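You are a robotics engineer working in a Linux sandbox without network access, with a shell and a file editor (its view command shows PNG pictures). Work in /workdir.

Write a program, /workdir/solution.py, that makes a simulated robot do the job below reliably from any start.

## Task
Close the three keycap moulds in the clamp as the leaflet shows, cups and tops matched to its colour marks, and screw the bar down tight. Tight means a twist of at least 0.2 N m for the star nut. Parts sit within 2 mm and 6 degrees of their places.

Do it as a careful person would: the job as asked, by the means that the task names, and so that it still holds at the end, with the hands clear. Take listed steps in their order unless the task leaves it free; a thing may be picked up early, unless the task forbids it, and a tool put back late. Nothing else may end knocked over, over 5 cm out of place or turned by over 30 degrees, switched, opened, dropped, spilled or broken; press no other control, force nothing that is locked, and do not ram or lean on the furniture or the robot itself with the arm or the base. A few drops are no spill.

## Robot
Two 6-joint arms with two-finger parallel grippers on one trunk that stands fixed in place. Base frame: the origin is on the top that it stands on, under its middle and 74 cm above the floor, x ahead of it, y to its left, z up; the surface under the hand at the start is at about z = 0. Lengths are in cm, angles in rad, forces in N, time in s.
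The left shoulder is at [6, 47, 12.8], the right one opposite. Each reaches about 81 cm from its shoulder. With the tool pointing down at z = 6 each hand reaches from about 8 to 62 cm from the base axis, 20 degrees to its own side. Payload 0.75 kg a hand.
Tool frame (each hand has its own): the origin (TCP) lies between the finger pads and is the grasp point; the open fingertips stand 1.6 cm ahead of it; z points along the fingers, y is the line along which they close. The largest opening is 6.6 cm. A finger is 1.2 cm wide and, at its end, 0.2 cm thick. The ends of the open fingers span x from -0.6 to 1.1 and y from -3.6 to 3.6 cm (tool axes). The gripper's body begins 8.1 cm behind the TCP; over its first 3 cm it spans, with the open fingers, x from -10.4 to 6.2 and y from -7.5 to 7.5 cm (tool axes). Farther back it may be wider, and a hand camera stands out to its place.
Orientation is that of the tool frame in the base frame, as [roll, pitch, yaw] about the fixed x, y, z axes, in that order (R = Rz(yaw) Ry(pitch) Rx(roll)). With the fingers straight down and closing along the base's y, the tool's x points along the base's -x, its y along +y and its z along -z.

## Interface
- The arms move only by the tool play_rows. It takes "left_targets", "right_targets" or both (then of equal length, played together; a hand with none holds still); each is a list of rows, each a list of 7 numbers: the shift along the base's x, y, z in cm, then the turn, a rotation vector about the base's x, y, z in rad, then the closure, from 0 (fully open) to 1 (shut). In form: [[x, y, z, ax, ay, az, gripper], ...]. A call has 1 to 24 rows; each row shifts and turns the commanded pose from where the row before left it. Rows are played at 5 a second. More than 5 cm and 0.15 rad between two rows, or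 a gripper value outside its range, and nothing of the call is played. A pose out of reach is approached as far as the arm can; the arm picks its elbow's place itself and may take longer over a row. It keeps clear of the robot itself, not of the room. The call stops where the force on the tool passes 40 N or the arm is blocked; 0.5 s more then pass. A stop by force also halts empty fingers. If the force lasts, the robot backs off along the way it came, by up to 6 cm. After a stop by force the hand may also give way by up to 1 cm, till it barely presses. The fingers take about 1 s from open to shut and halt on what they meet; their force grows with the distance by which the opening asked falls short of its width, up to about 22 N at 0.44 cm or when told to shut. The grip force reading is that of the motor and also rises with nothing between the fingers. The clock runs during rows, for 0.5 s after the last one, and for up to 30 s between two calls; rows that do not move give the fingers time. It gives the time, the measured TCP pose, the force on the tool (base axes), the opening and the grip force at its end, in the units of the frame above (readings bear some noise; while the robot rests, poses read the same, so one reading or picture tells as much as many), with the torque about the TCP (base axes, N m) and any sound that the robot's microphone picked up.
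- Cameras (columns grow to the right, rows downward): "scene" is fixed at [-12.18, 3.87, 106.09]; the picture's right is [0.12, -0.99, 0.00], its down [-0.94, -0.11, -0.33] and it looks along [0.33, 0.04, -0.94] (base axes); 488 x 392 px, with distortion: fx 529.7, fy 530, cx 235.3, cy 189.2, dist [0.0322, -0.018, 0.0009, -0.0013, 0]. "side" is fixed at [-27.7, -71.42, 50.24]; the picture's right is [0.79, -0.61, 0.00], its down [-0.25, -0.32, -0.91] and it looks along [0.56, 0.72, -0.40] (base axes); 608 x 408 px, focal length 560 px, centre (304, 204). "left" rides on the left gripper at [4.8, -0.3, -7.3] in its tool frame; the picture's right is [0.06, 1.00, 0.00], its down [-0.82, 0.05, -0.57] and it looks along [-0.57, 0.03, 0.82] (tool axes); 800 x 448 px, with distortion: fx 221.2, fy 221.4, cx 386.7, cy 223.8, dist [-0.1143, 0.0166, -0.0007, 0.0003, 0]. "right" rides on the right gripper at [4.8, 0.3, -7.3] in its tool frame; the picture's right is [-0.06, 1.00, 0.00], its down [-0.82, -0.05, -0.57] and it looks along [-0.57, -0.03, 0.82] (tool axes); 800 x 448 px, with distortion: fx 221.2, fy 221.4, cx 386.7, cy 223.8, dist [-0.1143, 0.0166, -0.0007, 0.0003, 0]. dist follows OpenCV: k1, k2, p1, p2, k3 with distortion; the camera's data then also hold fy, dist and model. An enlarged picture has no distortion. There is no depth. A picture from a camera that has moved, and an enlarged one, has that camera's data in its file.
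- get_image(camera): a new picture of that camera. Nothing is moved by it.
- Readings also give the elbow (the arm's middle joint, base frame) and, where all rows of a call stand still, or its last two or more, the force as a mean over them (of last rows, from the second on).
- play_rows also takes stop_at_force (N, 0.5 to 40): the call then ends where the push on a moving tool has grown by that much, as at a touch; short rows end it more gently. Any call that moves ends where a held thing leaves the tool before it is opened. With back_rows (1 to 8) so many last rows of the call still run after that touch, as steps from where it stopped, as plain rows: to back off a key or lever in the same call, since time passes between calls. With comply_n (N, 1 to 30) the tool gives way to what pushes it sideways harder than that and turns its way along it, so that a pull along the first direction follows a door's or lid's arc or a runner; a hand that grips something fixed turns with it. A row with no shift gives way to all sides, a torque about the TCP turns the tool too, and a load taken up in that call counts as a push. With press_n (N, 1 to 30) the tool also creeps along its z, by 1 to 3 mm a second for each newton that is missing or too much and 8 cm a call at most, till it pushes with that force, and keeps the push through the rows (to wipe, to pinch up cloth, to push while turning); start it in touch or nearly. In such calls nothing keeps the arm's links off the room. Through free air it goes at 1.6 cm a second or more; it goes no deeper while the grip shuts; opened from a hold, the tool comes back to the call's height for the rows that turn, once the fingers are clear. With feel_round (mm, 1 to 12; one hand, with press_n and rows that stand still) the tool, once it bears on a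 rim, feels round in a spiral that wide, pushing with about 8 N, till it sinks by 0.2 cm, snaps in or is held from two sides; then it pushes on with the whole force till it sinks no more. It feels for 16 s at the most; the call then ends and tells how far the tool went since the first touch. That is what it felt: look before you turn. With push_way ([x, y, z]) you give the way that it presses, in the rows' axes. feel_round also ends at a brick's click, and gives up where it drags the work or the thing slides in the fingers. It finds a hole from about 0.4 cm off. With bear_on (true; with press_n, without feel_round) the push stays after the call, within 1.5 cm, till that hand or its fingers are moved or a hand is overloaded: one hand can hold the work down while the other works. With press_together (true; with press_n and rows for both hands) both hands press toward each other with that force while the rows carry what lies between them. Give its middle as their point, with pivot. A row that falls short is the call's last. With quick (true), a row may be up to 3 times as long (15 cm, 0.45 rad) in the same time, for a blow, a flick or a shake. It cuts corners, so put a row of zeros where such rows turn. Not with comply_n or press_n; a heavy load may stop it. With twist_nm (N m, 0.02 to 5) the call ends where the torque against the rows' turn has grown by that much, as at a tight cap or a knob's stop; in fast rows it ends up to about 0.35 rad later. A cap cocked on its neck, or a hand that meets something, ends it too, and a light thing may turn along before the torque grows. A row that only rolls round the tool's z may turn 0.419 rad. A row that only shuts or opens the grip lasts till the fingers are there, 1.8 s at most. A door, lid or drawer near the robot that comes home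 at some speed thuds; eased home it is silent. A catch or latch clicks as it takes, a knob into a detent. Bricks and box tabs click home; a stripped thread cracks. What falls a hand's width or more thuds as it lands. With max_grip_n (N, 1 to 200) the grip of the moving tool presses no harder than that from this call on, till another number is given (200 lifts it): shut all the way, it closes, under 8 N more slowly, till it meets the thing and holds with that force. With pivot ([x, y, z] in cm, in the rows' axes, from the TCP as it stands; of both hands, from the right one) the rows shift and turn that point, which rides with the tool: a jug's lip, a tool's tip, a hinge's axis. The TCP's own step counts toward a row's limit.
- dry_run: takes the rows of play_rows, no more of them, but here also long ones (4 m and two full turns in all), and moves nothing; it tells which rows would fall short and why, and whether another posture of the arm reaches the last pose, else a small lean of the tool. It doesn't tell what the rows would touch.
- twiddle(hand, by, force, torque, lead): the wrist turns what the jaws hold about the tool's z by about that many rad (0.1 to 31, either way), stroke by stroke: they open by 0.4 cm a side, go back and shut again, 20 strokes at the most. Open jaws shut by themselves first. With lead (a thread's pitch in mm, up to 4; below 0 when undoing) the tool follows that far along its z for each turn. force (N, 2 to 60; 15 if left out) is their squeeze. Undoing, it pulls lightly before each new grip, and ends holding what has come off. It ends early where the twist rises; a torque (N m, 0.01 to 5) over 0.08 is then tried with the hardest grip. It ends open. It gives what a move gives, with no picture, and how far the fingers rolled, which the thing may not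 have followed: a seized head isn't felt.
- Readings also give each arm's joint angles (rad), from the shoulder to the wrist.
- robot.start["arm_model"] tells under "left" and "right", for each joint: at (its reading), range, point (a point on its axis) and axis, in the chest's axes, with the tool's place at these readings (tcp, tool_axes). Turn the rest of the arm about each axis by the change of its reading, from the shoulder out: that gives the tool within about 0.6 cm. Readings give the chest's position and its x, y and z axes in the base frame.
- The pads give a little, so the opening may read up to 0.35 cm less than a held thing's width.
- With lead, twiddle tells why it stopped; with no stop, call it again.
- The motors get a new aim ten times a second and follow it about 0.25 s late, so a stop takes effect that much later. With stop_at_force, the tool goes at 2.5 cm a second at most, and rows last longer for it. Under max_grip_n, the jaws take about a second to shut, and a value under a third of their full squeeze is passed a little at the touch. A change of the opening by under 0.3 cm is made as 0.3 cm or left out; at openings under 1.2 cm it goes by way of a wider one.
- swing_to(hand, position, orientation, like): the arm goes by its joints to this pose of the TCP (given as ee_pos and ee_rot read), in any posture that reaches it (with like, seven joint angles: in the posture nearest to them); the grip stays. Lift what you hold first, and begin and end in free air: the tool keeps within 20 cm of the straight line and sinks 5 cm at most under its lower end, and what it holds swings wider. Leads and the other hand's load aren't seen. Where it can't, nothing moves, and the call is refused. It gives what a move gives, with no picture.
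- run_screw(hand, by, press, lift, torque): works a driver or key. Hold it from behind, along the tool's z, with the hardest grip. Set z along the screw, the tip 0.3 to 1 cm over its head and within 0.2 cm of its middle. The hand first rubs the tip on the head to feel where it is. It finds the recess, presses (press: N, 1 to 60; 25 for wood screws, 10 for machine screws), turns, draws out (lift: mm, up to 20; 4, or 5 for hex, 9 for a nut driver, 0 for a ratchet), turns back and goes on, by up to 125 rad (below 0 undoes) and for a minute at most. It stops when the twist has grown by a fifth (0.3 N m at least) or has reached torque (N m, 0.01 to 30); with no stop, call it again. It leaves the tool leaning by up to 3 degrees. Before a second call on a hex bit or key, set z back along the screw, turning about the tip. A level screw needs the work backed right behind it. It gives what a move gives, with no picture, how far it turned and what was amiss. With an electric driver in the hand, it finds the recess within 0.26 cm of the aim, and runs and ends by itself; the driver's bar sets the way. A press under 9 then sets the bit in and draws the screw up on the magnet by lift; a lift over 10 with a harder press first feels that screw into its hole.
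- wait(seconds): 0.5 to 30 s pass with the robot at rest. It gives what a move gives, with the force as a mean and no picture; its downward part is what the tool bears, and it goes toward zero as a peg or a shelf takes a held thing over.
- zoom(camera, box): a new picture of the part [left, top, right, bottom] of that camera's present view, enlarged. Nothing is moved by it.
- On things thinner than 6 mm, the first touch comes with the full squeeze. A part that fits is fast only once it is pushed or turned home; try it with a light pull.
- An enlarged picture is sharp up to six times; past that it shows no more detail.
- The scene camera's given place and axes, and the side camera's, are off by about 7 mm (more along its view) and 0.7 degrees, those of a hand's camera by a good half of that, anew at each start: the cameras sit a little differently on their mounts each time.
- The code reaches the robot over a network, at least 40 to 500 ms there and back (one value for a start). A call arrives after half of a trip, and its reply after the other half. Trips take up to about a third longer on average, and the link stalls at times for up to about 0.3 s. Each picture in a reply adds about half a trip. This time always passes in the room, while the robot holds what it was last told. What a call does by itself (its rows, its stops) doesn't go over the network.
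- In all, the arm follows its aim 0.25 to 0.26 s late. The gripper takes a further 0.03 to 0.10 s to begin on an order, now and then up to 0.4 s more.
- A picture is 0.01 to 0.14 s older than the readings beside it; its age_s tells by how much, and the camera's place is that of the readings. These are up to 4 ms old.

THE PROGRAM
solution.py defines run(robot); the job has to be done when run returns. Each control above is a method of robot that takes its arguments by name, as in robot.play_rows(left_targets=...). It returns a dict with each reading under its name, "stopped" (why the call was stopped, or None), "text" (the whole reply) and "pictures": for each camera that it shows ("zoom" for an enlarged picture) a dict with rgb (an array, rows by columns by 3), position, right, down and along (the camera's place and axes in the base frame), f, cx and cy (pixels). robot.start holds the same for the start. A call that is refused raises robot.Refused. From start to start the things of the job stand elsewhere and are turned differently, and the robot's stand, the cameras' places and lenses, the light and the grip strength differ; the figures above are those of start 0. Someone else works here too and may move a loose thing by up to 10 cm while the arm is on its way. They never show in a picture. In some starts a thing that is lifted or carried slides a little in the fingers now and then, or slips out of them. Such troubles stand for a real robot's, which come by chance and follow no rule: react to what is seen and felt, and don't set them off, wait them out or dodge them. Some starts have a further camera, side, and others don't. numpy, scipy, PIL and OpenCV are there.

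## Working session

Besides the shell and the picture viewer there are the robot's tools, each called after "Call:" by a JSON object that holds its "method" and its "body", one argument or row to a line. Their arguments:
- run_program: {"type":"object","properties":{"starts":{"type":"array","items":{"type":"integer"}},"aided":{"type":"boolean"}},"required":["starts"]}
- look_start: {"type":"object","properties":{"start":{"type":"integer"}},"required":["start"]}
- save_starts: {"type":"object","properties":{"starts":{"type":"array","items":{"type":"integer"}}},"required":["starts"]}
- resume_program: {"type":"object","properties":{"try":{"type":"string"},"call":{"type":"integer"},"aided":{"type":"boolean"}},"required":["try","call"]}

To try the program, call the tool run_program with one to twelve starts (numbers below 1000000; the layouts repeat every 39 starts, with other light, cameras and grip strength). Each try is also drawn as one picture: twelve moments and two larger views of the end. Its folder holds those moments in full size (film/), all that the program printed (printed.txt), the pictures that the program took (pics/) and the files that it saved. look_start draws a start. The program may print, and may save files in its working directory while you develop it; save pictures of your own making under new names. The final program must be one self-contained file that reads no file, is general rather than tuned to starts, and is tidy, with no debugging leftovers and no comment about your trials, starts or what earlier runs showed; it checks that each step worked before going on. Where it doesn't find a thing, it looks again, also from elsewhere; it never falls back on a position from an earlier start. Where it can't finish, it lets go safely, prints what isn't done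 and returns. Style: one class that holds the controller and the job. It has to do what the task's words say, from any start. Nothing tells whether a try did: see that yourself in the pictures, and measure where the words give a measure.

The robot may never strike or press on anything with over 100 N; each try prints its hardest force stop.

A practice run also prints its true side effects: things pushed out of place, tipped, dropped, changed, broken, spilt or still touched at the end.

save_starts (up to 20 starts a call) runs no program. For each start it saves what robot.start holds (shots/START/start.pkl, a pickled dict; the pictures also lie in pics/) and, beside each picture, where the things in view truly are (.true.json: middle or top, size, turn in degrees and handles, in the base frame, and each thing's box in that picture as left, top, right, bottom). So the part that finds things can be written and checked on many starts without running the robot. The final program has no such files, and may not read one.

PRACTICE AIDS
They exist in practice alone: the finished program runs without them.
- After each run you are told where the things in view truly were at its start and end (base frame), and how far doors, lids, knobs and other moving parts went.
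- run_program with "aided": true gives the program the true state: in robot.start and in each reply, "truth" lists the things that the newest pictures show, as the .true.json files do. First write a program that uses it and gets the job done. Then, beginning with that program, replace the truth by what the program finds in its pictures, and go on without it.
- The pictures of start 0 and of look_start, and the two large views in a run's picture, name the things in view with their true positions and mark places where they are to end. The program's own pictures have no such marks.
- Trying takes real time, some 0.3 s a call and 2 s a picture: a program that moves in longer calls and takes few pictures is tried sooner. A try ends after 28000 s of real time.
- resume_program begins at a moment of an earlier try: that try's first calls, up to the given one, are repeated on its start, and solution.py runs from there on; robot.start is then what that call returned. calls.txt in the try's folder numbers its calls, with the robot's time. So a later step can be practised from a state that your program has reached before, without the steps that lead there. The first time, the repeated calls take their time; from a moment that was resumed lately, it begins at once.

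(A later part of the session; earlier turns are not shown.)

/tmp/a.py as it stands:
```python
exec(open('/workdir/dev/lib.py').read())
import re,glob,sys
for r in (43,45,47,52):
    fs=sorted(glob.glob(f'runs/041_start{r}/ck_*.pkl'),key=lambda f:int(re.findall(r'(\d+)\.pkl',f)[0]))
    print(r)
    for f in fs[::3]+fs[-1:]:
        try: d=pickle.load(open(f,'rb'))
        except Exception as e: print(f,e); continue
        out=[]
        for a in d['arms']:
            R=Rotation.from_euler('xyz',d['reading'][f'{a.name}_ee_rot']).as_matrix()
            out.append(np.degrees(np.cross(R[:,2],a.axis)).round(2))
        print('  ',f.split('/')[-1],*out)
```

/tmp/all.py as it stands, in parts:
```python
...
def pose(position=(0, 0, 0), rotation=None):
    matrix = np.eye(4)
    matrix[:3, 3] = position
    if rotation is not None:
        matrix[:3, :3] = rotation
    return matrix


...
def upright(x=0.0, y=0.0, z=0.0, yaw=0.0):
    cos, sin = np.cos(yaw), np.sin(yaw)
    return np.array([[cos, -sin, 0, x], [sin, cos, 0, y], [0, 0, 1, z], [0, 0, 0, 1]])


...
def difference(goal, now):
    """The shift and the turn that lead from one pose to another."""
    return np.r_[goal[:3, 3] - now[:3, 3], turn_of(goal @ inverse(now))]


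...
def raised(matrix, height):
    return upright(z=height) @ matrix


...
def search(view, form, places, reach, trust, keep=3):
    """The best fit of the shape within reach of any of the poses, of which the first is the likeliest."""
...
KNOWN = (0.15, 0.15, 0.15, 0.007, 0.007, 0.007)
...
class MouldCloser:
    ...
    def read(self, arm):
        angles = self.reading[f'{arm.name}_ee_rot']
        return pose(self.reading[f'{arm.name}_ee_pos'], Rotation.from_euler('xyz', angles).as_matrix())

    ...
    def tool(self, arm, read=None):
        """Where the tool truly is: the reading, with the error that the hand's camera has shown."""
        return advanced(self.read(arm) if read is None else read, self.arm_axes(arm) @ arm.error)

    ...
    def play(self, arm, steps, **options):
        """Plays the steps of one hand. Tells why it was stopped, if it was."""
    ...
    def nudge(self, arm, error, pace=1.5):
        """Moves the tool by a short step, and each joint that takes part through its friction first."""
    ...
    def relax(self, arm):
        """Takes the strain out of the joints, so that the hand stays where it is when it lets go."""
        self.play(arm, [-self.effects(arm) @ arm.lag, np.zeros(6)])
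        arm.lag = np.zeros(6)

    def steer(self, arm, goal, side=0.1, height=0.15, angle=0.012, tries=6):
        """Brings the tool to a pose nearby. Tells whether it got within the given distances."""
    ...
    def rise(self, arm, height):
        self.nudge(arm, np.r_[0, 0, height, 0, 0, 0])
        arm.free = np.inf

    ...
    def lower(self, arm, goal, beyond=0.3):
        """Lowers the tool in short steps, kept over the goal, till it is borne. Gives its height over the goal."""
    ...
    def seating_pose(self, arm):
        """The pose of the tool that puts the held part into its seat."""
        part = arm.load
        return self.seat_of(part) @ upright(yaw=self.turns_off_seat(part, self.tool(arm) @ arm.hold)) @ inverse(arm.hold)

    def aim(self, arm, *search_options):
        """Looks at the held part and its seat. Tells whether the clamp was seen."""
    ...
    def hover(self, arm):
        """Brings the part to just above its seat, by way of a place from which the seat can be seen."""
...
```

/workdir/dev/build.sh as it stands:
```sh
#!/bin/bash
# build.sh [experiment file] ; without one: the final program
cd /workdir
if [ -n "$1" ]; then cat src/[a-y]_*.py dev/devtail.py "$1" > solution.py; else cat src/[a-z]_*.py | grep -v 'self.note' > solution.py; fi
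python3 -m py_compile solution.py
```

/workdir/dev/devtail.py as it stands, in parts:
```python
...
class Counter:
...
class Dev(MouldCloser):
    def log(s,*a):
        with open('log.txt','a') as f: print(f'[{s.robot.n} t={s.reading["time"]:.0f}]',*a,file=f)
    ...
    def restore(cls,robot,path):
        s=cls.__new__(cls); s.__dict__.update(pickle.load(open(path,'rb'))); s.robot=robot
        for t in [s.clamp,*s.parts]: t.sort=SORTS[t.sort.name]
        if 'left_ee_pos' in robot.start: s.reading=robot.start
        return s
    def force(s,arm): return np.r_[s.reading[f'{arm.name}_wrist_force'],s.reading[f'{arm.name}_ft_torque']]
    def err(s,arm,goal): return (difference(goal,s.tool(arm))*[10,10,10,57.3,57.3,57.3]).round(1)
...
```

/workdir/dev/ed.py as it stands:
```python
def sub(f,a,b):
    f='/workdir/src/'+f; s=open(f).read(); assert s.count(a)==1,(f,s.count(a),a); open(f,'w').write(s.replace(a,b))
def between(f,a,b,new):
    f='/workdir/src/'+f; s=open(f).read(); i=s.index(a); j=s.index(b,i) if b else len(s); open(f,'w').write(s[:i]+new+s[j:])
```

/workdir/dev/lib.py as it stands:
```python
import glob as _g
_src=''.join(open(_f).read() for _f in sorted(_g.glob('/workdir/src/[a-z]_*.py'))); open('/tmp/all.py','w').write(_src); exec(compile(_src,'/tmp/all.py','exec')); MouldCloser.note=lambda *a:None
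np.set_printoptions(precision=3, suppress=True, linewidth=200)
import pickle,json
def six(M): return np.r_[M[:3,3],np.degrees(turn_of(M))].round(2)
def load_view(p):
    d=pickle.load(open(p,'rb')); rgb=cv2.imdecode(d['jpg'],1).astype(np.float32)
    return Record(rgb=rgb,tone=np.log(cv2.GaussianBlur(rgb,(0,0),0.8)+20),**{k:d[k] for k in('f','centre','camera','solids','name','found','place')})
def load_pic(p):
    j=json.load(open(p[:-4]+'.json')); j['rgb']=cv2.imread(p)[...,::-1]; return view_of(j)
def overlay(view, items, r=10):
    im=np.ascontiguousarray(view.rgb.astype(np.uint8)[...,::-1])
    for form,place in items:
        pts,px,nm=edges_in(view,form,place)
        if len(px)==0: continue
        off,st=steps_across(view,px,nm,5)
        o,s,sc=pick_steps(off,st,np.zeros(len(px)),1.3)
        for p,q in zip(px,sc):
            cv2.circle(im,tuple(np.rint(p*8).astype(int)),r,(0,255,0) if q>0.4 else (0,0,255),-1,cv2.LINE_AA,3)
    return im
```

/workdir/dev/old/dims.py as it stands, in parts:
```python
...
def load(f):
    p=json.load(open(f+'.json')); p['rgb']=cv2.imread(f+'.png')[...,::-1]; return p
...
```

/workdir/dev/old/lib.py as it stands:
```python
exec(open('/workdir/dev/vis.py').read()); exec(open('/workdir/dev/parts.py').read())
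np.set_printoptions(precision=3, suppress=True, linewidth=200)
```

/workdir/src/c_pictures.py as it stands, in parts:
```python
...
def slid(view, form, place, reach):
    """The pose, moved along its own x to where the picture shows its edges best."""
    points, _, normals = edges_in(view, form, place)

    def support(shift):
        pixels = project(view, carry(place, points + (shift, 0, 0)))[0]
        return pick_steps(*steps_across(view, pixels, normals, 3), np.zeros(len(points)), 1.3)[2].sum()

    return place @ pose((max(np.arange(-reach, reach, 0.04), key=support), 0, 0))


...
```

```bash
cd /workdir; grep -h stopped runs/041_start{49,51,53}/log.txt | cut -c1-30; sed -i 's/for r in (43,45,47,52)/for r in (49,51,53,52)/; s/fs\[::3\]+fs\[-1:\]/fs[-14:] if r!=52 else fs[:-8]/' /tmp/a.py; python3 /tmp/a.py
```

```text
[472 t=689] stopped stopped in
[939 t=1577] stopped stopped i
[793 t=1088] stopped stopped i
49
   ck_heldcup66.pkl [-1.7  -1.58 -0.08] [-0.44 -1.05  0.04]
   ck_cup85.pkl [-2.7  -1.17 -0.12] [-0.44 -1.05  0.04]
   ck_heldcup106.pkl [ 0.11 -0.03 -0.  ] [ 2.98 -0.18  0.09]
   ck_heldcore216.pkl [-1.76 -0.86 -0.07] [-0.04 -0.74  0.03]
   ck_heldcore304.pkl [-0.04 -0.14 -0.01] [ 2.23 -0.67  0.06]
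   ck_heldtop377.pkl [-2.36 -0.34 -0.12] [ 0.12 -0.26  0.01]
   ck_heldnut562.pkl [-1.08 -0.17 -0.04] [ 0.14 -2.03  0.04]
   ck_screw682.pkl [-0.1   0.63  0.02] [ 0.36 -1.92  0.06]
   ck_screw703.pkl [-0.1   0.63  0.02] [ 0.17 -2.15  0.04]
51
   ck_heldcup342.pkl [-2.38 -1.09 -0.  ] [-0.21 -0.13  0.01]
   ck_heldnut763.pkl [-2.31 -1.29 -0.07] [-1.15  0.17  0.02]
   ck_screw899.pkl [-0.26 -0.35 -0.01] [ 3.01 -0.72  0.1 ]
   ck_screw971.pkl [-1.39 -0.83 -0.02] [-1.16  0.13  0.04]
   ck_screw1070.pkl [ 0.23 -1.41  0.02] [2.47 0.04 0.13]
   ck_screw1120.pkl [ 0.23 -1.41  0.02] [2.61 0.   0.13]
   ck_screw1173.pkl [ 0.23 -1.41  0.02] [2.53 0.3  0.18]
   ck_screw1216.pkl [ 0.23 -1.41  0.02] [ 2.36 -0.18  0.14]
   ck_screw1276.pkl [-1.56 -1.5  -0.02] [-0.99  0.47 -0.03]
53
   ck_cup146.pkl [-2.22 -1.51 -0.03] [-0.38  0.11 -0.  ]
   ck_heldcup164.pkl [-1.65 -1.15 -0.03] [-0.38  0.11 -0.  ]
   ck_cup184.pkl [-1.89 -1.55 -0.03] [-0.38  0.11 -0.  ]
   ck_heldcup204.pkl [-1.02 -1.85 -0.03] [-0.38  0.11 -0.  ]
   ck_cup223.pkl [-2.45 -1.38 -0.09] [-0.38  0.11 -0.  ]
   ck_heldcore240.pkl [-1.12 -1.62 -0.05] [-0.38  0.11 -0.  ]
   ck_core264.pkl [-1.83 -1.4  -0.04] [-0.38  0.11 -0.  ]
   ck_heldcore302.pkl [-1.3  -0.33 -0.04] [-0.38  0.11 -0.  ]
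   ck_core328.pkl [-2.28 -1.44 -0.07] [-0.38  0.11 -0.  ]
   ck_heldtop474.pkl [-2.74 -0.76 -0.09] [-0.35  0.17 -0.01]
   ck_heldtop555.pkl [-2.92 -0.52 -0.07] [-0.42  0.17 -0.01]
   ck_heldbar598.pkl [-2.36 -2.09 -0.07] [-0.42  0.17 -0.01]
   ck_heldnut646.pkl [-0.07 -1.59 -0.04] [-0.42  0.17 -0.01]
   ck_screw842.pkl [-1.76 -1.73 -0.05] [-0.26  0.1   0.  ]
52
   ck_heldcup49.pkl [-1.57 -1.25 -0.01] [-0.14 -0.12  0.  ]
   ck_cup79.pkl [-2.4  -1.12  0.03] [-0.14 -0.12  0.  ]
   ck_heldcup97.pkl [-1.53 -0.84 -0.01] [-0.14 -0.23  0.01]
   ck_cup136.pkl [-3.07 -0.99 -0.06] [-0.14 -0.24  0.01]
   ck_heldcore352.pkl [-3.37 -0.42 -0.01] [-1.69  2.96 -0.03]
   ck_heldbar560.pkl [-2.96 -1.88  0.01] [-1.31  3.58 -0.14]
   ck_heldbar684.pkl [-2.6  -1.96  0.06] [-1.31  3.58 -0.14]
   ck_heldnut732.pkl [-2.31 -0.34 -0.01] [-1.31  3.58 -0.14]
```

```bash
cd /workdir; cat > /tmp/b.py <<'E'
import re,sys,numpy as np
for r in sys.argv[1:]:
    print('==',r); cur=[];z=None;g=0;n=0
    for l in open(f'/workdir/runs/{r}/log.txt'):
        if ' nut nut ' in l: z=float(re.search(r'nut nut \[([^\]]*)\]',l).group(1).split()[2])
        if ' SCREW ' in l:
            if cur: print('   run',arm,*cur,'->',z)
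            cur=[]; arm=l.split()[3]; zs=[]
        if ' spun ' in l: cur.append(z)
        if ' firm ' in l: zs.append(z)
        if 'STROKE' in l:
            w=l.split()[3:]; print('   firm',arm,w[0],'gain %.2f slip %.2f twist %.2f'%tuple(map(float,w[1:4])),'z %.2f..%.2f'%(min(zs),max(zs)),w[5][0],w[6][0])
E
python3 /tmp/b.py 041_start{43,44,47,48,50,51,52,53}
```

```text
== 041_start43
   run right 6.09 6.04 5.97 5.88 5.81 5.7 -> 5.63
   run left 6.11 6.03 5.95 5.86 5.79 5.7 -> 5.61
   firm right -10.2 gain 4.92 slip 0.12 twist 0.00 z 5.54..5.71 F F
   firm left 10.2 gain 5.10 slip -0.06 twist 0.00 z 5.45..5.61 F F
   firm right -10.2 gain 5.12 slip -0.08 twist 0.00 z 5.46..5.86 F F
   firm left 10.2 gain 3.75 slip 0.57 twist 0.39 z 5.45..5.56 T F
   firm right -10.2 gain 3.74 slip 0.38 twist 0.58 z 5.43..5.63 T F
   firm right -10.2 gain 0.00 slip 0.30 twist 0.28 z 5.40..5.45 F F
   firm right -10.2 gain 0.01 slip 0.35 twist 0.43 z 5.54..5.54 T T
   firm left 10.2 gain -0.00 slip 0.30 twist 0.34 z 5.49..5.55 T T
== 041_start44
   run right 5.96 6.01 5.95 5.91 5.83 5.71 -> 5.6
   run left 6.06 6.01 5.93 5.84 5.78 5.68 -> 5.6
   firm right -10.2 gain 5.10 slip -0.06 twist 0.00 z 5.47..5.57 F F
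   firm left 10.2 gain 5.07 slip -0.03 twist 0.00 z 5.39..5.57 F F
   firm right -10.2 gain 5.05 slip -0.01 twist 0.00 z 5.34..5.57 F F
   firm left 10.2 gain 3.75 slip 0.37 twist 0.00 z 5.39..5.58 F F
   firm left 10.2 gain 0.01 slip 0.35 twist 0.49 z 5.53..5.53 T T
   firm right -10.2 gain 3.76 slip 0.36 twist 0.41 z 5.31..5.44 T F
   firm left 10.2 gain -0.02 slip 0.32 twist 0.35 z 5.49..5.53 T T
   firm right -10.2 gain 0.01 slip 0.29 twist 0.48 z 5.55..5.66 T T
== 041_start47
   run right 6.02 5.96 5.89 5.79 5.7 -> 5.59
   run left 6.1 6.03 5.97 5.87 5.79 5.72 -> 5.62
   firm left 10.2 gain 5.01 slip 0.03 twist 0.00 z 5.51..5.62 F F
   firm right -10.2 gain 5.07 slip -0.03 twist 0.00 z 5.47..5.69 F F
   firm right -10.2 gain 5.01 slip 0.03 twist 0.00 z 5.38..5.60 F F
   firm left 10.2 gain 5.03 slip 0.01 twist 0.00 z 5.42..5.56 F F
   firm right -10.2 gain 0.91 slip 0.41 twist 0.58 z 5.36..5.45 T F
   firm left 10.2 gain 3.79 slip 0.33 twist 0.39 z 5.36..5.54 T F
   firm left 10.2 gain -0.00 slip 0.30 twist 0.51 z 5.41..5.45 T T
   firm right -10.2 gain 2.83 slip 0.41 twist 0.58 z 5.42..5.60 F F
   firm right -10.2 gain 0.01 slip 0.35 twist 0.37 z 5.47..5.47 T T
   firm left 10.2 gain 0.00 slip 0.30 twist 0.59 z 5.41..5.45 T T
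== 041_start48
   run right 6.07 6.01 5.94 5.85 5.77 5.68 -> 5.61
   run left 6.08 6.03 5.93 5.86 5.78 5.69 -> 5.62
   firm left 10.2 gain 5.12 slip -0.08 twist 0.00 z 5.50..5.63 F F
   firm right -10.2 gain 5.07 slip -0.03 twist 0.00 z 5.47..5.60 F F
   firm right -10.2 gain 2.18 slip 0.30 twist 0.42 z 5.24..5.47 T F
   firm left 10.2 gain 3.76 slip 0.52 twist 0.55 z 5.43..5.63 T F
   firm left 10.2 gain -0.00 slip 0.30 twist 0.47 z 5.47..5.48 T T
   firm right -10.2 gain 1.16 slip 0.32 twist 0.60 z 5.42..5.48 F F
   firm right -10.2 gain 2.44 slip 0.40 twist 0.59 z 5.42..5.52 T F
   firm right -10.2 gain 0.01 slip 0.29 twist 0.58 z 5.37..5.40 T T
   firm left 10.2 gain -0.01 slip 0.31 twist 0.43 z 5.44..5.45 T T
== 041_start50
   run right 6.16 6.08 6.0 5.92 5.84 5.73 5.66 -> 5.59
   run left 6.02 5.95 5.87 5.79 5.72 5.66 -> 5.54
   firm left -10.2 gain 2.22 slip 0.26 twist 0.32 z 5.41..5.54 T F
   firm left 10.2 gain 5.08 slip -0.04 twist 0.00 z 5.41..5.71 F F
   firm left 10.2 gain 3.76 slip 0.36 twist 0.62 z 5.38..5.49 T F
   firm left -10.2 gain -0.01 slip 0.31 twist 0.46 z 5.45..5.45 T T
   firm left 10.2 gain -0.00 slip 0.30 twist 0.41 z 5.37..5.38 T T
== 041_start51
   run right 5.9 5.82 5.73 5.65 -> 5.54
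   run left 6.03 5.94 5.88 5.84 5.77 5.69 -> 5.61
   firm left 10.2 gain 5.08 slip -0.04 twist 0.00 z 5.29..5.57 F F
   firm right -10.2 gain 5.02 slip 0.02 twist 0.00 z 5.58..5.76 F F
   firm right -10.2 gain 5.09 slip -0.05 twist 0.00 z 5.51..5.67 F F
   firm right -10.2 gain 5.02 slip 0.02 twist 0.00 z 5.38..5.54 F F
   firm right -10.2 gain 5.07 slip -0.03 twist 0.00 z 5.31..5.48 F F
   firm right -10.2 gain 3.89 slip 0.59 twist 0.45 z 5.34..5.53 T F
   firm left 10.2 gain 0.22 slip 0.30 twist 0.39 z 5.40..5.43 T F
   firm right -10.2 gain 0.00 slip 0.30 twist 0.51 z 5.46..5.47 T T
   firm left 10.2 gain 0.01 slip 0.29 twist 0.59 z 5.48..5.50 T T
== 041_start52
   run right 6.02 5.96 5.9 5.82 5.75 5.66 -> 5.66
   run left 6.07 6.02 5.94 5.86 5.79 5.7 -> 5.61
   firm left 10.2 gain 4.98 slip 0.06 twist 0.00 z 5.42..5.70 F F
   firm right -10.2 gain 5.60 slip -0.60 twist 0.00 z 5.44..5.69 F F
   firm left 10.2 gain 0.82 slip 0.38 twist 0.35 z 5.51..5.63 T F
   firm right -10.2 gain 3.76 slip 0.36 twist 0.35 z 5.29..5.60 T F
   firm left 10.2 gain 1.57 slip 0.27 twist 0.00 z 5.48..5.54 F F
   firm left 10.2 gain 1.37 slip 0.43 twist 0.32 z 5.50..5.58 T F
   firm left 10.2 gain -0.01 slip 0.31 twist 0.41 z 5.46..5.47 T T
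   firm right -10.2 gain -0.00 slip 0.30 twist 0.43 z 5.35..5.40 T T
== 041_start53
   run right 5.94 5.85 5.77 5.69 -> 5.61
   run left 6.05 5.98 5.92 5.91 5.84 5.74 5.67 -> 5.57
   firm right -10.2 gain 4.96 slip 0.08 twist 0.00 z 5.59..5.84 F F
   firm right -10.2 gain 5.09 slip -0.05 twist 0.00 z 5.48..5.72 F F
   firm right -10.2 gain 5.02 slip 0.02 twist 0.00 z 5.40..5.69 F F
   firm left 10.2 gain 5.08 slip -0.04 twist 0.00 z 5.42..5.55 F F
   firm right -10.2 gain 2.65 slip 0.35 twist 0.50 z 5.29..5.45 T F
   firm left 10.2 gain 3.77 slip 0.35 twist 0.63 z 5.39..5.52 T F
   firm left 10.2 gain -0.00 slip 0.30 twist 0.46 z 5.40..5.41 T T
   firm right -10.2 gain 0.45 slip 0.31 twist 0.46 z 5.31..5.37 F F
   firm right -10.2 gain 0.66 slip 0.38 twist 0.44 z 5.29..5.36 T F
   firm left 10.2 gain -0.00 slip 0.30 twist 0.45 z 5.39..5.42 T T
   firm right -10.2 gain 0.00 slip 0.30 twist 0.59 z 5.34..5.37 T T
```

```bash
cd /workdir; cat > /tmp/c.py <<'E'
import re,sys,numpy as np
for r in sys.argv[1:]:
    print('==',r); cur=[];g=0
    for l in open(f'/workdir/runs/{r}/log.txt'):
        if ' firm ' in l:
            w=re.sub(r'[][]',' ',l).split()[3:]; g+=float(w[1]); cur.append('%.1f:%.2f/%.0f'%(g,float(w[8]),float(w[5])))
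        if 'STROKE' in l:
            w=l.split()[3:]; print('  ',w[0],*(cur[-11:] if g<4.5 else cur[1::3])); cur=[]; g=0
E
python3 /tmp/c.py 041_start{43,47,48,50,51,53}
```

```text
== 041_start43
   -10.2 0.7:0.11/3 1.7:0.13/1 2.8:0.07/1 3.9:0.08/8 4.9:0.08/6
   10.2 0.7:0.06/1 1.8:0.05/0 2.9:0.07/1 4.0:0.08/8 5.1:0.12/4
   -10.2 0.7:0.11/10 1.8:0.05/11 2.9:0.05/13 4.0:0.11/13 5.1:0.10/9
   10.2 0.7:0.07/12 1.1:0.08/10 1.4:0.05/11 1.8:0.11/11 2.2:0.11/11 2.5:0.10/9 2.9:0.17/11 3.2:0.11/11 3.6:0.11/10 3.8:0.20/10 3.8:0.39/9
   -10.2 0.7:0.13/10 1.1:0.10/11 1.4:0.07/12 1.8:0.10/10 2.2:0.08/10 2.5:0.08/10 2.9:0.09/10 3.2:0.06/10 3.6:0.12/13 3.7:0.28/12 3.7:0.58/14
   -10.2 0.0:0.28/0 0.0:0.25/9 0.0:0.17/7
   -10.2 0.0:0.43/6
   10.2 -0.0:0.34/1 -0.0:0.30/-0 -0.0:0.26/0
== 041_start47
   10.2 0.7:0.14/12 1.8:0.12/10 2.9:0.12/11 3.9:0.19/14 5.0:0.13/14
   -10.2 0.7:0.14/12 1.8:0.12/14 2.9:0.17/16 4.0:0.14/15 5.1:0.11/13
   -10.2 0.7:0.13/12 1.8:0.10/12 2.9:0.12/10 3.9:0.13/14 5.0:0.12/16
   10.2 0.7:0.16/4 1.8:0.12/2 2.9:0.13/3 3.9:0.17/8 5.0:0.12/7
   -10.2 0.3:0.38/1 0.5:0.29/5 0.6:0.54/0 0.8:0.59/1 0.9:0.58/1 0.9:0.51/0 0.9:0.25/-1
   10.2 0.7:0.10/4 1.1:0.11/2 1.4:0.19/1 1.8:0.12/3 2.1:0.23/3 2.3:0.18/1 2.7:0.15/4 3.0:0.16/4 3.4:0.15/2 3.8:0.11/6 3.8:0.39/4
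   10.2 -0.0:0.51/-0 0.0:0.45/-1 -0.0:0.37/1
   -10.2 0.3:0.14/4 0.4:0.14/3 0.8:0.08/2 1.1:0.17/-0 1.4:0.11/2 1.8:0.16/3 2.2:0.12/2 2.5:0.19/2 2.8:0.32/0 2.8:0.32/1 2.8:0.58/2
   -10.2 0.0:0.37/3
   10.2 0.0:0.59/0 -0.0:0.47/0 0.0:0.33/0
== 041_start48
   10.2 0.7:0.14/4 1.8:0.10/0 2.9:0.05/2 4.0:0.14/5 5.1:0.13/6
   -10.2 0.7:0.09/11 1.8:0.13/5 2.9:0.11/7 4.0:0.13/11 5.1:0.10/10
   -10.2 0.3:0.09/2 0.7:0.09/2 1.1:0.08/-0 1.4:0.12/-0 1.8:0.16/-0 2.1:0.42/-0 2.2:0.42/-1 2.2:0.29/1
   10.2 1.0:0.14/2 1.4:0.11/1 1.8:0.15/1 2.1:0.30/0 2.2:0.27/1 2.3:0.12/0 2.7:0.11/2 3.0:0.09/4 3.4:0.09/6 3.7:0.16/8 3.8:0.55/4
   10.2 0.0:0.47/0 -0.0:0.40/-0 -0.0:0.33/-0
   -10.2 0.1:0.14/2 0.2:0.09/2 0.3:0.08/2 0.4:0.11/3 0.7:0.08/1 1.1:0.13/0 1.2:0.60/0
   -10.2 0.3:0.11/12 0.7:-0.02/10 1.1:0.05/12 1.4:0.10/11 1.8:0.06/12 2.1:0.12/10 2.4:0.28/9 2.5:0.29/9 2.4:0.59/8
   -10.2 0.0:0.35/2 0.0:0.58/3 0.0:0.57/3
   10.2 0.0:0.43/0 -0.0:0.34/1 -0.0:0.29/-1
== 041_start50
   -10.2 0.3:0.13/4 0.7:0.10/0 1.1:0.17/-1 1.4:0.16/0 1.8:0.17/-1 2.1:0.35/1 2.2:0.28/0 2.2:0.32/0
   10.2 0.7:0.08/5 1.8:0.10/1 2.9:0.15/1 4.0:0.10/4 5.1:0.16/6
   10.2 0.7:0.10/16 1.1:0.05/14 1.4:0.08/15 1.8:0.12/14 2.2:0.12/12 2.5:0.10/11 2.9:0.15/10 3.2:0.15/12 3.6:0.12/14 3.8:0.24/12 3.8:0.62/12
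   -10.2 -0.0:0.46/-0 -0.0:0.32/-1 -0.0:0.12/-4
   10.2 0.0:0.41/-0 0.0:0.29/-0 -0.0:0.19/-0
== 041_start51
   10.2 0.7:0.13/-1 1.8:0.13/1 2.9:0.06/-0 4.0:0.10/3 5.1:0.11/4
   -10.2 0.7:0.09/10 1.8:0.04/9 2.9:0.09/9 3.9:0.10/7 5.0:0.09/5
   -10.2 0.7:0.11/17 1.8:0.04/15 2.9:0.09/14 4.0:0.07/13 5.1:0.11/14
   -10.2 0.7:0.07/8 1.8:0.07/6 2.9:0.08/9 3.9:0.14/9 5.0:0.13/10
   -10.2 0.7:0.07/18 1.8:0.03/14 2.9:0.07/16 4.0:0.08/15 5.1:0.08/16
   -10.2 1.1:0.12/9 1.5:0.13/6 1.8:0.12/6 2.2:0.07/4 2.5:0.06/5 2.9:0.06/8 3.3:0.08/4 3.7:0.08/6 3.9:0.35/5 3.9:0.21/4 3.9:0.45/4
   10.2 0.2:0.30/-1 0.2:0.39/-0
   -10.2 0.0:0.45/0 0.0:0.51/-0 0.0:0.36/0
   10.2 -0.0:0.59/-1 0.0:0.51/0 0.0:0.39/1
== 041_start53
   -10.2 0.7:0.11/-0 1.8:0.11/-0 2.8:0.06/-0 3.9:0.11/1 5.0:0.16/4
   -10.2 0.7:0.11/-0 1.8:0.08/-0 2.9:0.09/-0 4.0:0.12/0 5.1:0.12/6
   -10.2 0.7:0.10/1 1.8:0.12/0 2.8:0.13/0 3.9:0.12/6 5.0:0.09/6
   10.2 0.7:0.14/6 1.8:0.14/4 2.9:0.11/3 4.0:0.14/6 5.1:0.10/5
   -10.2 0.4:0.11/-0 0.7:0.13/-0 1.1:0.08/1 1.4:0.09/-0 1.8:0.10/-1 2.2:0.20/0 2.5:0.50/-0 2.6:0.59/0 2.6:0.50/0 2.7:0.40/0
   10.2 0.7:0.14/16 1.1:0.15/15 1.4:0.15/15 1.8:0.10/15 2.1:0.14/17 2.5:0.12/16 2.9:0.09/16 3.2:0.15/17 3.6:0.17/18 3.8:0.29/12 3.8:0.63/14
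   10.2 0.0:0.46/-0 0.0:0.32/-0 -0.0:0.28/1
   -10.2 0.0:0.34/0 0.1:0.34/-0 0.2:0.29/-0 0.3:0.16/0 0.4:0.46/2
   -10.2 0.3:0.15/5 0.6:0.41/-0 0.6:0.44/0 0.7:0.33/-1
   10.2 0.0:0.45/0 0.0:0.32/1 -0.0:0.37/1
   -10.2 0.0:0.29/0 -0.0:0.55/1 0.0:0.59/0
```

```bash
cd /workdir; for r in 036 037 038 039 040; do echo "=== $r"; sed -n '/^def run(robot)/,$p' runs/${r}_start2/solution.py | cut -c1-220 | head -40; wc -l runs/${r}_start2/log.txt; done
```

```text
=== 036
def run(robot):
    s=Dev.restore(Counter(robot),'/workdir/runs/035_start2/ck_grip1038.pkl'); s.robot.n=1038
    nut=s.nuts[1] if s.nuts[1].place[1,3]<0 else s.nuts[0]
    arm=s.arms[1]
    for stroke in range(3):
        s.set_gap(arm,5.5)
        s.spin(arm,roll(arm.shoulder,s.tool(arm))-2.0)
        s.nudge(arm,np.r_[0,0,0.5,0,0,0])
        s.sight_nut(arm, nut, 0.8)
        goal = raised(s.on_nut(arm, nut, roll(arm.shoulder, s.tool(arm))),0.15)@pose((-0.34,0,0))
        s.steer(arm, goal, 0.06, 0.12, 0.01)
        s.log('pre',s.err(arm,goal),s.force(arm))
        s.set_gap(arm, 0)
        s.log('shut',s.err(arm,goal),s.gap(arm),s.force(arm)); tru(s)
        s.play(arm,[np.r_[0,0,-PRESS/3,0,0,0]]*3+[np.zeros(6)]*2)
        s.log('pressed',s.err(arm,goal),s.gap(arm),s.force(arm)); tru(s)
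        piv=[float(v) for v in (nut.place[:3,3]-s.tool(arm)[:3,3])*[1,1,0]]
        st=s.play(arm,[np.r_[0,0,0,arm.axis*0.14]]*22+[np.zeros(6)]*2,twist_nm=TW,pivot=piv)
        s.log(round(roll(arm.shoulder,s.tool(arm)),3),s.gap(arm),s.force(arm),(s.tool(arm)-goal)[:3,3], s.reading['text'][-200:] if st or 'sound' in s.reading['text'] else '')
        tru(s)
        if not st: s.play(arm,[np.r_[0,0,PRESS/3,0,0,0]]*3+[np.zeros(6)]*2)
    s.set_gap(arm,5.5); tru(s)
34 runs/036_start2/log.txt
=== 037
def run(robot):
    s=Dev.restore(Counter(robot),'/workdir/runs/035_start2/ck_grip1038.pkl'); s.robot.n=1038
    nut=s.nuts[1] if s.nuts[1].place[1,3]<0 else s.nuts[0]
    arm=s.arms[1]
    for stroke in range(3):
        s.set_gap(arm,5.5)
        s.spin(arm,roll(arm.shoulder,s.tool(arm))-2.0+0.2*stroke)
        s.nudge(arm,np.r_[0,0,0.5,0,0,0])
        s.sight_nut(arm, nut, 0.8)
        goal = raised(s.on_nut(arm, nut, roll(arm.shoulder, s.tool(arm))),0.15)@pose((-0.34,0,0))
        s.steer(arm, goal, 0.06, 0.12, 0.01)
        s.set_gap(arm, 0)
        s.play(arm,[np.r_[0,0,-PRESS/2,0,0,0]]*2+[np.zeros(6)]*2)
        s.log('pressed',s.err(arm,goal),s.gap(arm),s.force(arm),s.reading['right_finger_force'],tru(s))
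        hold=inverse(s.tool(arm))@nut.place; h0=None
        for k in range(12):
            step=0.1 if stroke or k else 1.9
            piv=[float(v) for v in ((s.tool(arm)@hold)[:3,3]-s.tool(arm)[:3,3])*[1,1,0]]
            n=int(step/0.14)+1
            s.play(arm,[np.r_[0,0,0,arm.axis*step/n]]*n,pivot=piv)
            v=s.screen(arm,s.look(arm,s.surroundings(nut,0.8)),nut)
            f=search(v,nut.sort.form,turned_copies(nut.sort,s.tool(arm)@hold,0.2),0.3,(0.3,0.3,0.1,0.02,0.02,0.5))
            hold=inverse(s.tool(arm))@f.place
            if h0 is None: h0=hold
            slip=-wrap(yaw_of(hold@DOWN)-yaw_of(h0@DOWN),np.pi/3)
            s.log(k,round(roll(arm.shoulder,s.tool(arm)),3),s.gap(arm),s.force(arm),(s.tool(arm)-goal)[:3,3],f'q={f.quality:.2f} slip={slip:.2f}',hold[:3,3],tru(s))
            if abs(slip)>0.4: break
        s.note('nut',v,nut,f)
    s.set_gap(arm,5.5); s.log(tru(s))
36 runs/037_start2/log.txt
=== 038
def run(robot):
    s=Dev.restore(Counter(robot),'/workdir/runs/032_start2/ck_down.pkl'); s.robot.n=838
    for p in s.parts: p.stalled=p.tight=False
    s.screw_down(); s.withdraw(); s.report()
445 runs/038_start2/log.txt
=== 039
def run(robot):
    s=Dev.restore(Counter(robot),'/workdir/runs/038_start2/ck_screw1309.pkl'); s.robot.n=1309
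    note=s.note; s.note=lambda *a: None; s.checkpoint=lambda *a: None
    for nut in s.nuts[::-1]:
        arm,_,end=s.go_to_nut(nut)
        s.spin(arm,2.6,0.4); s.sight_nut(arm,nut)
        s.take_nut(arm,nut,PAD_MIDDLE)
        s.log('UNDO',nut.x,s.force(arm))
        tot=0
        for step in [-0.04]*6+[-0.1]*4+[-0.25]*4:
            g,t=s.turn_firmly(arm,nut,step); tot+=g
            s.log(f'{step} gain {g:.3f} tot {tot:.2f} tw {t} fz {s.force(arm)[2]}',s.reading['text'][-100:] if 'sound' in s.reading['text'] else '')
        sl=0
        for step in [0.25]*4+[0.1]*14:
            g,t=s.turn_firmly(arm,nut,step); tot+=g; sl+=step-g
            s.log(f'{step} gain {g:.3f} tot {tot:.2f} tw {t} fz {s.force(arm)[2]}',s.reading['text'][-100:] if 'sound' in s.reading['text'] else '')
            if sl>0.3: break
        s.set_gap(arm,5.5); s.rise(arm,4)
34 runs/039_start2/log.txt
=== 040
def run(robot):
    s=Dev.restore(Counter(robot),'/workdir/runs/038_start2/ck_screw1216.pkl'); s.robot.n=1216
    note=s.note; s.note=lambda *a: None; s.checkpoint=lambda *a: None
    nut=s.nuts[1]
    def steps(arm,L):
        tot=sl=0
        for step in L:
            g,t=s.turn_firmly(arm,nut,step); tot+=g; sl+=abs(step-g)
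            s.log(f'{step} gain {g:.3f} tot {tot:.2f} tw {t} fz {s.force(arm)[2]} z {s.tool(arm)[2,3]:.3f} {s.read(arm)[2,3]:.2f} nut {nut.place[2,3]:.2f}',s.reading['text'][-100:] if 'sound' in s.reading['text'] else ''
            if sl>0.25: break
    for press,L in ((0,[-0.03]*3+[0.05]*10),(0,[0.05]*10),(0.5,[0.05]*14),(1.2,[0.08]*20),(0,[-0.03]*3+[0.05]*10)):
        arm,_,end=s.go_to_nut(nut)
        s.take_nut(arm,nut,PAD_MIDDLE)
        if press: s.play(arm, [np.r_[0, 0, -press/2, 0, 0, 0]] * 2)
        s.log('GRIP',press,s.force(arm))
        steps(arm,L)
        s.set_gap(arm,5.5); s.rise(arm,4)
50 runs/040_start2/log.txt
```

```bash
cd /workdir; for r in 039 040; do echo "=== $r"; sed -E 's/^\[[^]]*\] //; s/gain \S+ //; s/ z .*//; s/ +/ /g' runs/${r}_start2/log.txt | tr '\n' '|' ; echo; done; python3 /tmp/c.py 038_start2; grep -n -E "SCREW|STROKE" runs/038_start2/log.txt | cut -c1-60 | tail -12;  grep -h -A12 '"star nut"' shots/2/pics/*scene.true.json | head -0; python3 -c "
import json,glob
j=json.load(open(glob.glob('/workdir/shots/2/pics/*scene.true.json')[0])); print([t for t in (j if isinstance(j,list) else j.get('things',j)) if 'nut' in str(t) or 'clamp' in str(t)])"
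```

```text
=== 039
UNDO 10.2 [ 2.1 -3.9 -0.6 0.1 0.11 0.14]|-0.04 tot 0.00 tw -0.32 fz -0.1 |-0.04 tot 0.00 tw -0.43 fz -0.2 |-0.04 tot 0.00 tw -0.42 fz 0.2 |-0.04 tot -0.01 tw -0.38 fz -1.0 |-0.04 tot -0.01 tw -0.29 fz 0.2 |-0.04 tot -0.00 tw -0.25 fz 0.1 |-0.1 tot -0.01 tw -0.47 fz 0.7 |-0.1 tot -0.00 tw -0.61 fz 0.8 |-0.1 tot -0.01 tw -0.52 fz -0.9 |-0.1 tot -0.02 tw -0.38 fz 0.0 |-0.25 tot -0.03 tw -0.43 fz 0.7 |-0.25 tot -0.02 tw -0.28 fz 0.0 |-0.25 tot -0.03 tw -0.01 fz 0.4 |-0.25 tot -0.02 tw -0.04 fz 1.0 |0.25 tot -0.02 tw 0.04 fz -1.5 |0.25 tot -0.02 tw 0.05 fz 0.5 |UNDO -10.2 [-0.4 -4.3 -0.2 0.18 0.04 0.13]|-0.04 tot -0.00 tw -0.14 fz -1.2 |-0.04 tot -0.01 tw -0.28 fz -0.9 |-0.04 tot -0.01 tw -0.34 fz -0.6 |-0.04 tot -0.02 tw -0.43 fz 0.7 |-0.04 tot -0.02 tw -0.45 fz 2.2 |-0.04 tot -0.06 tw -0.12 fz 5.9 |-0.1 tot -0.17 tw -0.1 fz 4.0 |-0.1 tot -0.27 tw -0.13 fz 5.2 |-0.1 tot -0.38 tw -0.11 fz 2.8 |-0.1 tot -0.47 tw -0.14 fz 5.1 |-0.25 tot -0.72 tw -0.13 fz 5.2 |-0.25 tot -0.98 tw -0.12 fz 7.9 |-0.25 tot -1.23 tw -0.12 fz 5.5 |-0.25 tot -1.49 tw -0.11 fz 6.1 |0.25 tot -1.33 tw 0.36 fz -0.2 |0.25 tot -1.33 tw 0.21 fz 0.9 |
=== 040
GRIP 0 [ 0.1 -0.8 1.7 -0.01 -0.23 0.08]|-0.03 tot -0.02 tw -0.36 fz 1.9|-0.03 tot -0.05 tw -0.17 fz 2.3|-0.03 tot -0.09 tw -0.14 fz 5.6|0.05 tot -0.05 tw 0.13 fz 4.4|0.05 tot -0.01 tw 0.24 fz 2.5|0.05 tot 0.04 tw 0.31 fz 2.6|0.05 tot 0.07 tw 0.16 fz 3.7|0.05 tot 0.13 tw 0.14 fz 3.8|0.05 tot 0.18 tw 0.13 fz 4.1|0.05 tot 0.22 tw 0.21 fz 1.9|0.05 tot 0.26 tw 0.16 fz 2.1|0.05 tot 0.31 tw 0.19 fz 2.3|0.05 tot 0.36 tw 0.11 fz 3.9|GRIP 0 [ 2.8 -4.7 0.2 0.02 -0.35 0.09]|0.05 tot 0.00 tw 0.56 fz 0.4|0.05 tot 0.00 tw 0.51 fz -0.2|0.05 tot 0.00 tw 0.46 fz -0.1|0.05 tot 0.00 tw 0.41 fz 0.1|0.05 tot 0.00 tw 0.37 fz -0.2|0.05 tot 0.00 tw 0.27 fz -5.5|GRIP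 0.5 [-2.6 2.2 0.7 0.09 0.07 -0.03]|0.05 tot 0.00 tw 0.5 fz 0.5|0.05 tot 0.00 tw 0.42 fz -0.5|0.05 tot 0.00 tw 0.35 fz 2.3|0.05 tot 0.01 tw 0.42 fz 0.4|0.05 tot 0.00 tw 0.43 fz -0.3|0.05 tot 0.00 tw 0.37 fz 0.5|GRIP 1.2 [ 0.1 1.1 11.1 0.18 0.11 0.02]|0.08 tot 0.08 tw 0.11 fz 9.6|0.08 tot 0.17 tw 0.14 fz 8.8|0.08 tot 0.25 tw 0.15 fz 3.8|0.08 tot 0.33 tw 0.1 fz 5.8|0.08 tot 0.42 tw 0.18 fz 5.8|0.08 tot 0.50 tw 0.12 fz 5.4|0.08 tot 0.59 tw 0.14 fz 5.4|0.08 tot 0.68 tw 0.18 fz 4.9|0.08 tot 0.75 tw 0.16 fz 4.9|0.08 tot 0.82 tw 0.57 fz 4.7|0.08 tot 0.80 tw 0.58 fz 4.6|0.08 tot 0.81 tw 0.47 fz 5.0|0.08 tot 0.82 tw 0.45 fz 6.0|GRIP 0 [ 2.4 -4.4 0.3 -0.04 -0.23 -0.01]|-0.03 tot -0.00 tw -0.36 fz -0.5|-0.03 tot -0.00 tw -0.48 fz -0.2|-0.03 tot -0.01 tw -0.39 fz 0.4|0.05 tot -0.01 tw 0.4 fz 0.4|0.05 tot -0.00 tw 0.35 fz -1.6|0.05 tot -0.01 tw 0.3 fz -0.1|0.05 tot -0.01 tw 0.27 fz 0.1|
== 038_start2
   -10.2 0.7:0.10/1 1.8:0.11/1 2.9:0.14/-1 4.0:0.06/2 5.1:0.07/2
   10.2 0.7:0.09/0 1.8:0.10/0 2.9:0.08/0 4.0:0.13/6 5.1:0.12/7
   -10.2 0.7:0.06/8 1.8:0.09/5 2.9:0.12/11 4.0:0.16/11 5.0:0.14/9
   -10.2 0.7:0.05/7 1.8:0.09/8 2.8:0.11/5 3.9:0.12/12 5.0:0.11/11
   10.2 0.7:0.13/9 1.8:0.08/9 2.9:0.06/9 4.0:0.13/12 5.1:0.16/12
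   -10.2 0.4:0.19/-0 0.4:0.42/3
   10.2 0.1:0.65/2 0.1:0.46/0
   -10.2 0.3:0.10/10 0.7:0.05/7 1.0:0.10/8 1.4:0.10/9 1.7:0.14/7 2.1:0.16/6 2.5:0.14/5 2.8:0.13/6 3.2:0.11/9 3.4:0.29/10 3.4:0.61/9
   10.2 0.1:0.07/4 0.3:0.36/2 0.3:0.30/1 0.3:0.43/-1
   10.2 0.1:0.18/0 0.3:0.11/2 0.4:0.43/2 0.4:0.50/0 0.4:0.42/-0
   10.2 0.2:0.27/2 0.2:0.53/2 0.3:0.48/-0 0.3:0.36/-1
   10.2 0.2:0.14/8 0.3:0.09/9 0.5:0.31/7 0.5:0.61/8
   -10.2 0.0:0.48/7 0.0:0.38/4
   10.2 0.0:0.24/1 0.0:0.64/0
336:[1191 t=1845] SCREW left 2.6 -2.6
354:[1216 t=1885] STROKE 10.2 0.3451310196412273 0.294868980
356:[1216 t=1885] SCREW left 2.6 -2.6
377:[1243 t=1923] STROKE 10.2 0.3978298226808718 0.402170177
379:[1243 t=1923] SCREW left 2.6 -2.6
397:[1264 t=1953] STROKE 10.2 0.31753951281647524 0.32246048
399:[1264 t=1953] SCREW left 2.6 -2.6
417:[1287 t=1985] STROKE 10.2 0.451234714222713 0.3887652857
419:[1287 t=1985] SCREW right 2.6 -2.6
431:[1309 t=2024] STROKE -10.2 0.01923322725753393 0.3007667
433:[1309 t=2024] SCREW left 2.6 -2.6
445:[1329 t=2058] STROKE 10.2 0.002143693592699475 0.3178563
[{'name': 'mould clamp', 'centre': [25.0, 0.0, 3.5], 'size': [23.0, 7.0, 7.0], 'yaw': -90.0, 'tilt': 0, 'foot_top_z': [0.0, 7.0], 'box': [206, 147, 332, 208]}, {'name': 'star nut', 'centre': [31.7, 32.0, 0.7], 'size': [2.8, 2.8, 1.3], 'yaw': 106.0, 'tilt': 0, 'foot_top_z': [0.0, 1.3], 'box': [90, 173, 106, 189]}, {'name': 'star nut', 'centre': [21.2, -26.9, 0.7], 'size': [2.8, 2.8, 1.3], 'yaw': 98.0, 'tilt': 0, 'foot_top_z': [0.0, 1.3], 'box': [402, 158, 417, 174]}]
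```

```bash
cd /workdir; ls runs/041_start50/*bar* runs/041_start52/*bar*; python3 - <<'E'
exec(open('/workdir/dev/ed.py').read())
sub('c_pictures.py','''    return place @ pose((max(np.arange(-reach, reach, 0.04), key=support), 0, 0))''','''    return place @ pose((max(np.arange(-reach, reach, 0.04), key=support), 0, 0)) if len(points) else place''')
E
cat > dev/x24.py <<'E'
def run(robot):
    import glob
    ck=sorted(glob.glob('/workdir/runs/041_start50/ck_heldbar*.pkl'))[0]
    s=Dev.restore(Counter(robot),ck); s.robot.n=int(ck.split('bar')[-1][:-4])
    arm=next(a for a in s.arms if a.load); entry=2.4
    note=s.note; s.note=lambda tag,*a: None if tag in('lower','hold') else note(tag,*a)
    for method in ('feel','own'):
      for off in ((0.2,0,0),(0,0.2,0),(-0.2,0.1,0.012)):
        s.hover(arm); s.aim(arm,0.4,0.0,KNOWN)
        goal=s.seating_pose(arm)@upright(off[0],off[1],0,off[2])
        s.steer(arm, raised(goal, entry + 0.6), 0.07, 0.15, 0.006, tries=6)
        left=s.lower(arm,goal,0.8); s.log('TRIAL',method,off,left,s.err(arm,goal),s.force(arm))
        for k in range(4):
            if left<0.16: break
            if method=='feel':
                t=s.reading['time']
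                s.play(arm,[np.zeros(6)]*2,press_n=8,feel_round=4)
                s.log('felt',round(s.reading['time']-t,1),s.err(arm,goal),s.force(arm),[l for l in s.reading['text'].split('\n') if not l.startswith(('left_','right_','chest','time'))])
                left=-difference(goal,s.tool(arm))[2]
            else:
                top=s.tool(arm)[2,3]
                for j in range(24):
                    r=0.1+0.01*j; tgt=pose((r*np.cos(j*0.9),r*np.sin(j*0.9),0))@goal
                    e=difference(tgt,s.tool(arm))
                    s.nudge(arm,np.r_[e[:2],0,0,0,0])
                    s.log('  w',j,s.err(arm,goal),s.force(arm))
                    if s.tool(arm)[2,3]<top-0.15: break
                goal=pose((*(s.tool(arm)-goal)[:2,3],0))@goal
                left=s.lower(arm,goal,0.8); s.log('lowered',left,s.err(arm,goal),s.force(arm))
        s.relax(arm); s.rise(arm,5-left); s.log('up',s.err(arm,goal),s.force(arm))
E
dev/build.sh dev/x24.py
```

```text
runs/041_start50/ck_heldbar489.pkl
runs/041_start50/ck_heldbar594.pkl
runs/041_start50/ck_heldbar698.pkl
runs/041_start50/ck_heldbar797.pkl
runs/041_start52/ck_heldbar560.pkl
runs/041_start52/ck_heldbar684.pkl
```

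Call:
{"method": "resume_program", "body": {
  "try": "041_start50",
  "call": 489
}}

```text
start 50: the program ran to its end; ended at 1135 s after 353 calls; force stops 0; side effects: cast bar is still touched; picture: runs/044_start50/film.png
truly, at the start (base frame, cm): mould clamp middle [20.3, 7.4, 3.5], turned -88.0 degrees; mould cup middle [3.8, 20.3, 1.4], turned -129.0 degrees; mould cup middle [26.7, 39.1, 1.4], turned -122.0 degrees; mould cup middle [12.9, 11.2, 1.4], turned 176.0 degrees; stem core middle [15.5, -13.8, 1.2], turned 73.0 degrees; stem core middle [9.1, -11.7, 1.2], turned -27.0 degrees; stem core middle [34.9, -20.1, 1.2], turned -15.0 degrees; mould top middle [22.9, -19.0, 0.8], turned -145.0 degrees; mould top middle [12.1, -0.3, 0.8], turned 148.0 degrees; mould top middle [32.7, -7.7, 0.8], turned -178.0 degrees; pressure bar middle [30.2, 13.4, 0.5], turned -89.0 degrees; star nut middle [19.5, 25.1, 0.7], turned 166.0 degrees; star nut middle [22.9, -9.1, 0.7], turned 145.0 degrees; mould leaflet middle [45.2, 27.3, 13.3], turned -93.0 degrees; green t-shirt middle [64.6, -20.0, 0.2], its own corners (two of the hem, then the upper outer ends) [[82.9, -6.5, 0.2], [82.8, -33.4, 0.5], [55.9, -40.9, 0.3], [55.9, 0.9, 0.3]], the middle of its top edge [48.6, -20.0, 0.2], 100% lying open; folded green t-shirt middle [71.4, 13.5, 3.0], turned 91.0 degrees
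truly, at the end (base frame, cm): mould clamp middle [19.9, 9.3, 4.3], turned -88.0 degrees; mould cup middle [19.9, 9.3, 3.0], turned -88.0 degrees; mould cup middle [20.1, 3.3, 2.9], turned 92.0 degrees; mould cup middle [19.6, 15.2, 3.1], turned 92.0 degrees; stem core middle [20.1, 3.2, 3.8], turned 92.0 degrees; stem core middle [19.9, 9.3, 4.0], turned -178.0 degrees; stem core middle [19.7, 15.2, 4.0], turned -178.0 degrees; mould top middle [20.1, 3.2, 4.5], turned -88.0 degrees; mould top middle [19.6, 15.2, 4.7], turned 92.0 degrees; mould top middle [19.9, 9.2, 4.6], turned 93.0 degrees; pressure bar middle [19.5, 9.3, 7.0], turned -90.0 degrees; star nut middle [19.5, 25.1, 0.7], turned 166.0 degrees; star nut middle [22.9, -9.1, 0.7], turned 145.0 degrees; mould leaflet middle [45.2, 27.3, 13.3], turned -93.0 degrees
```

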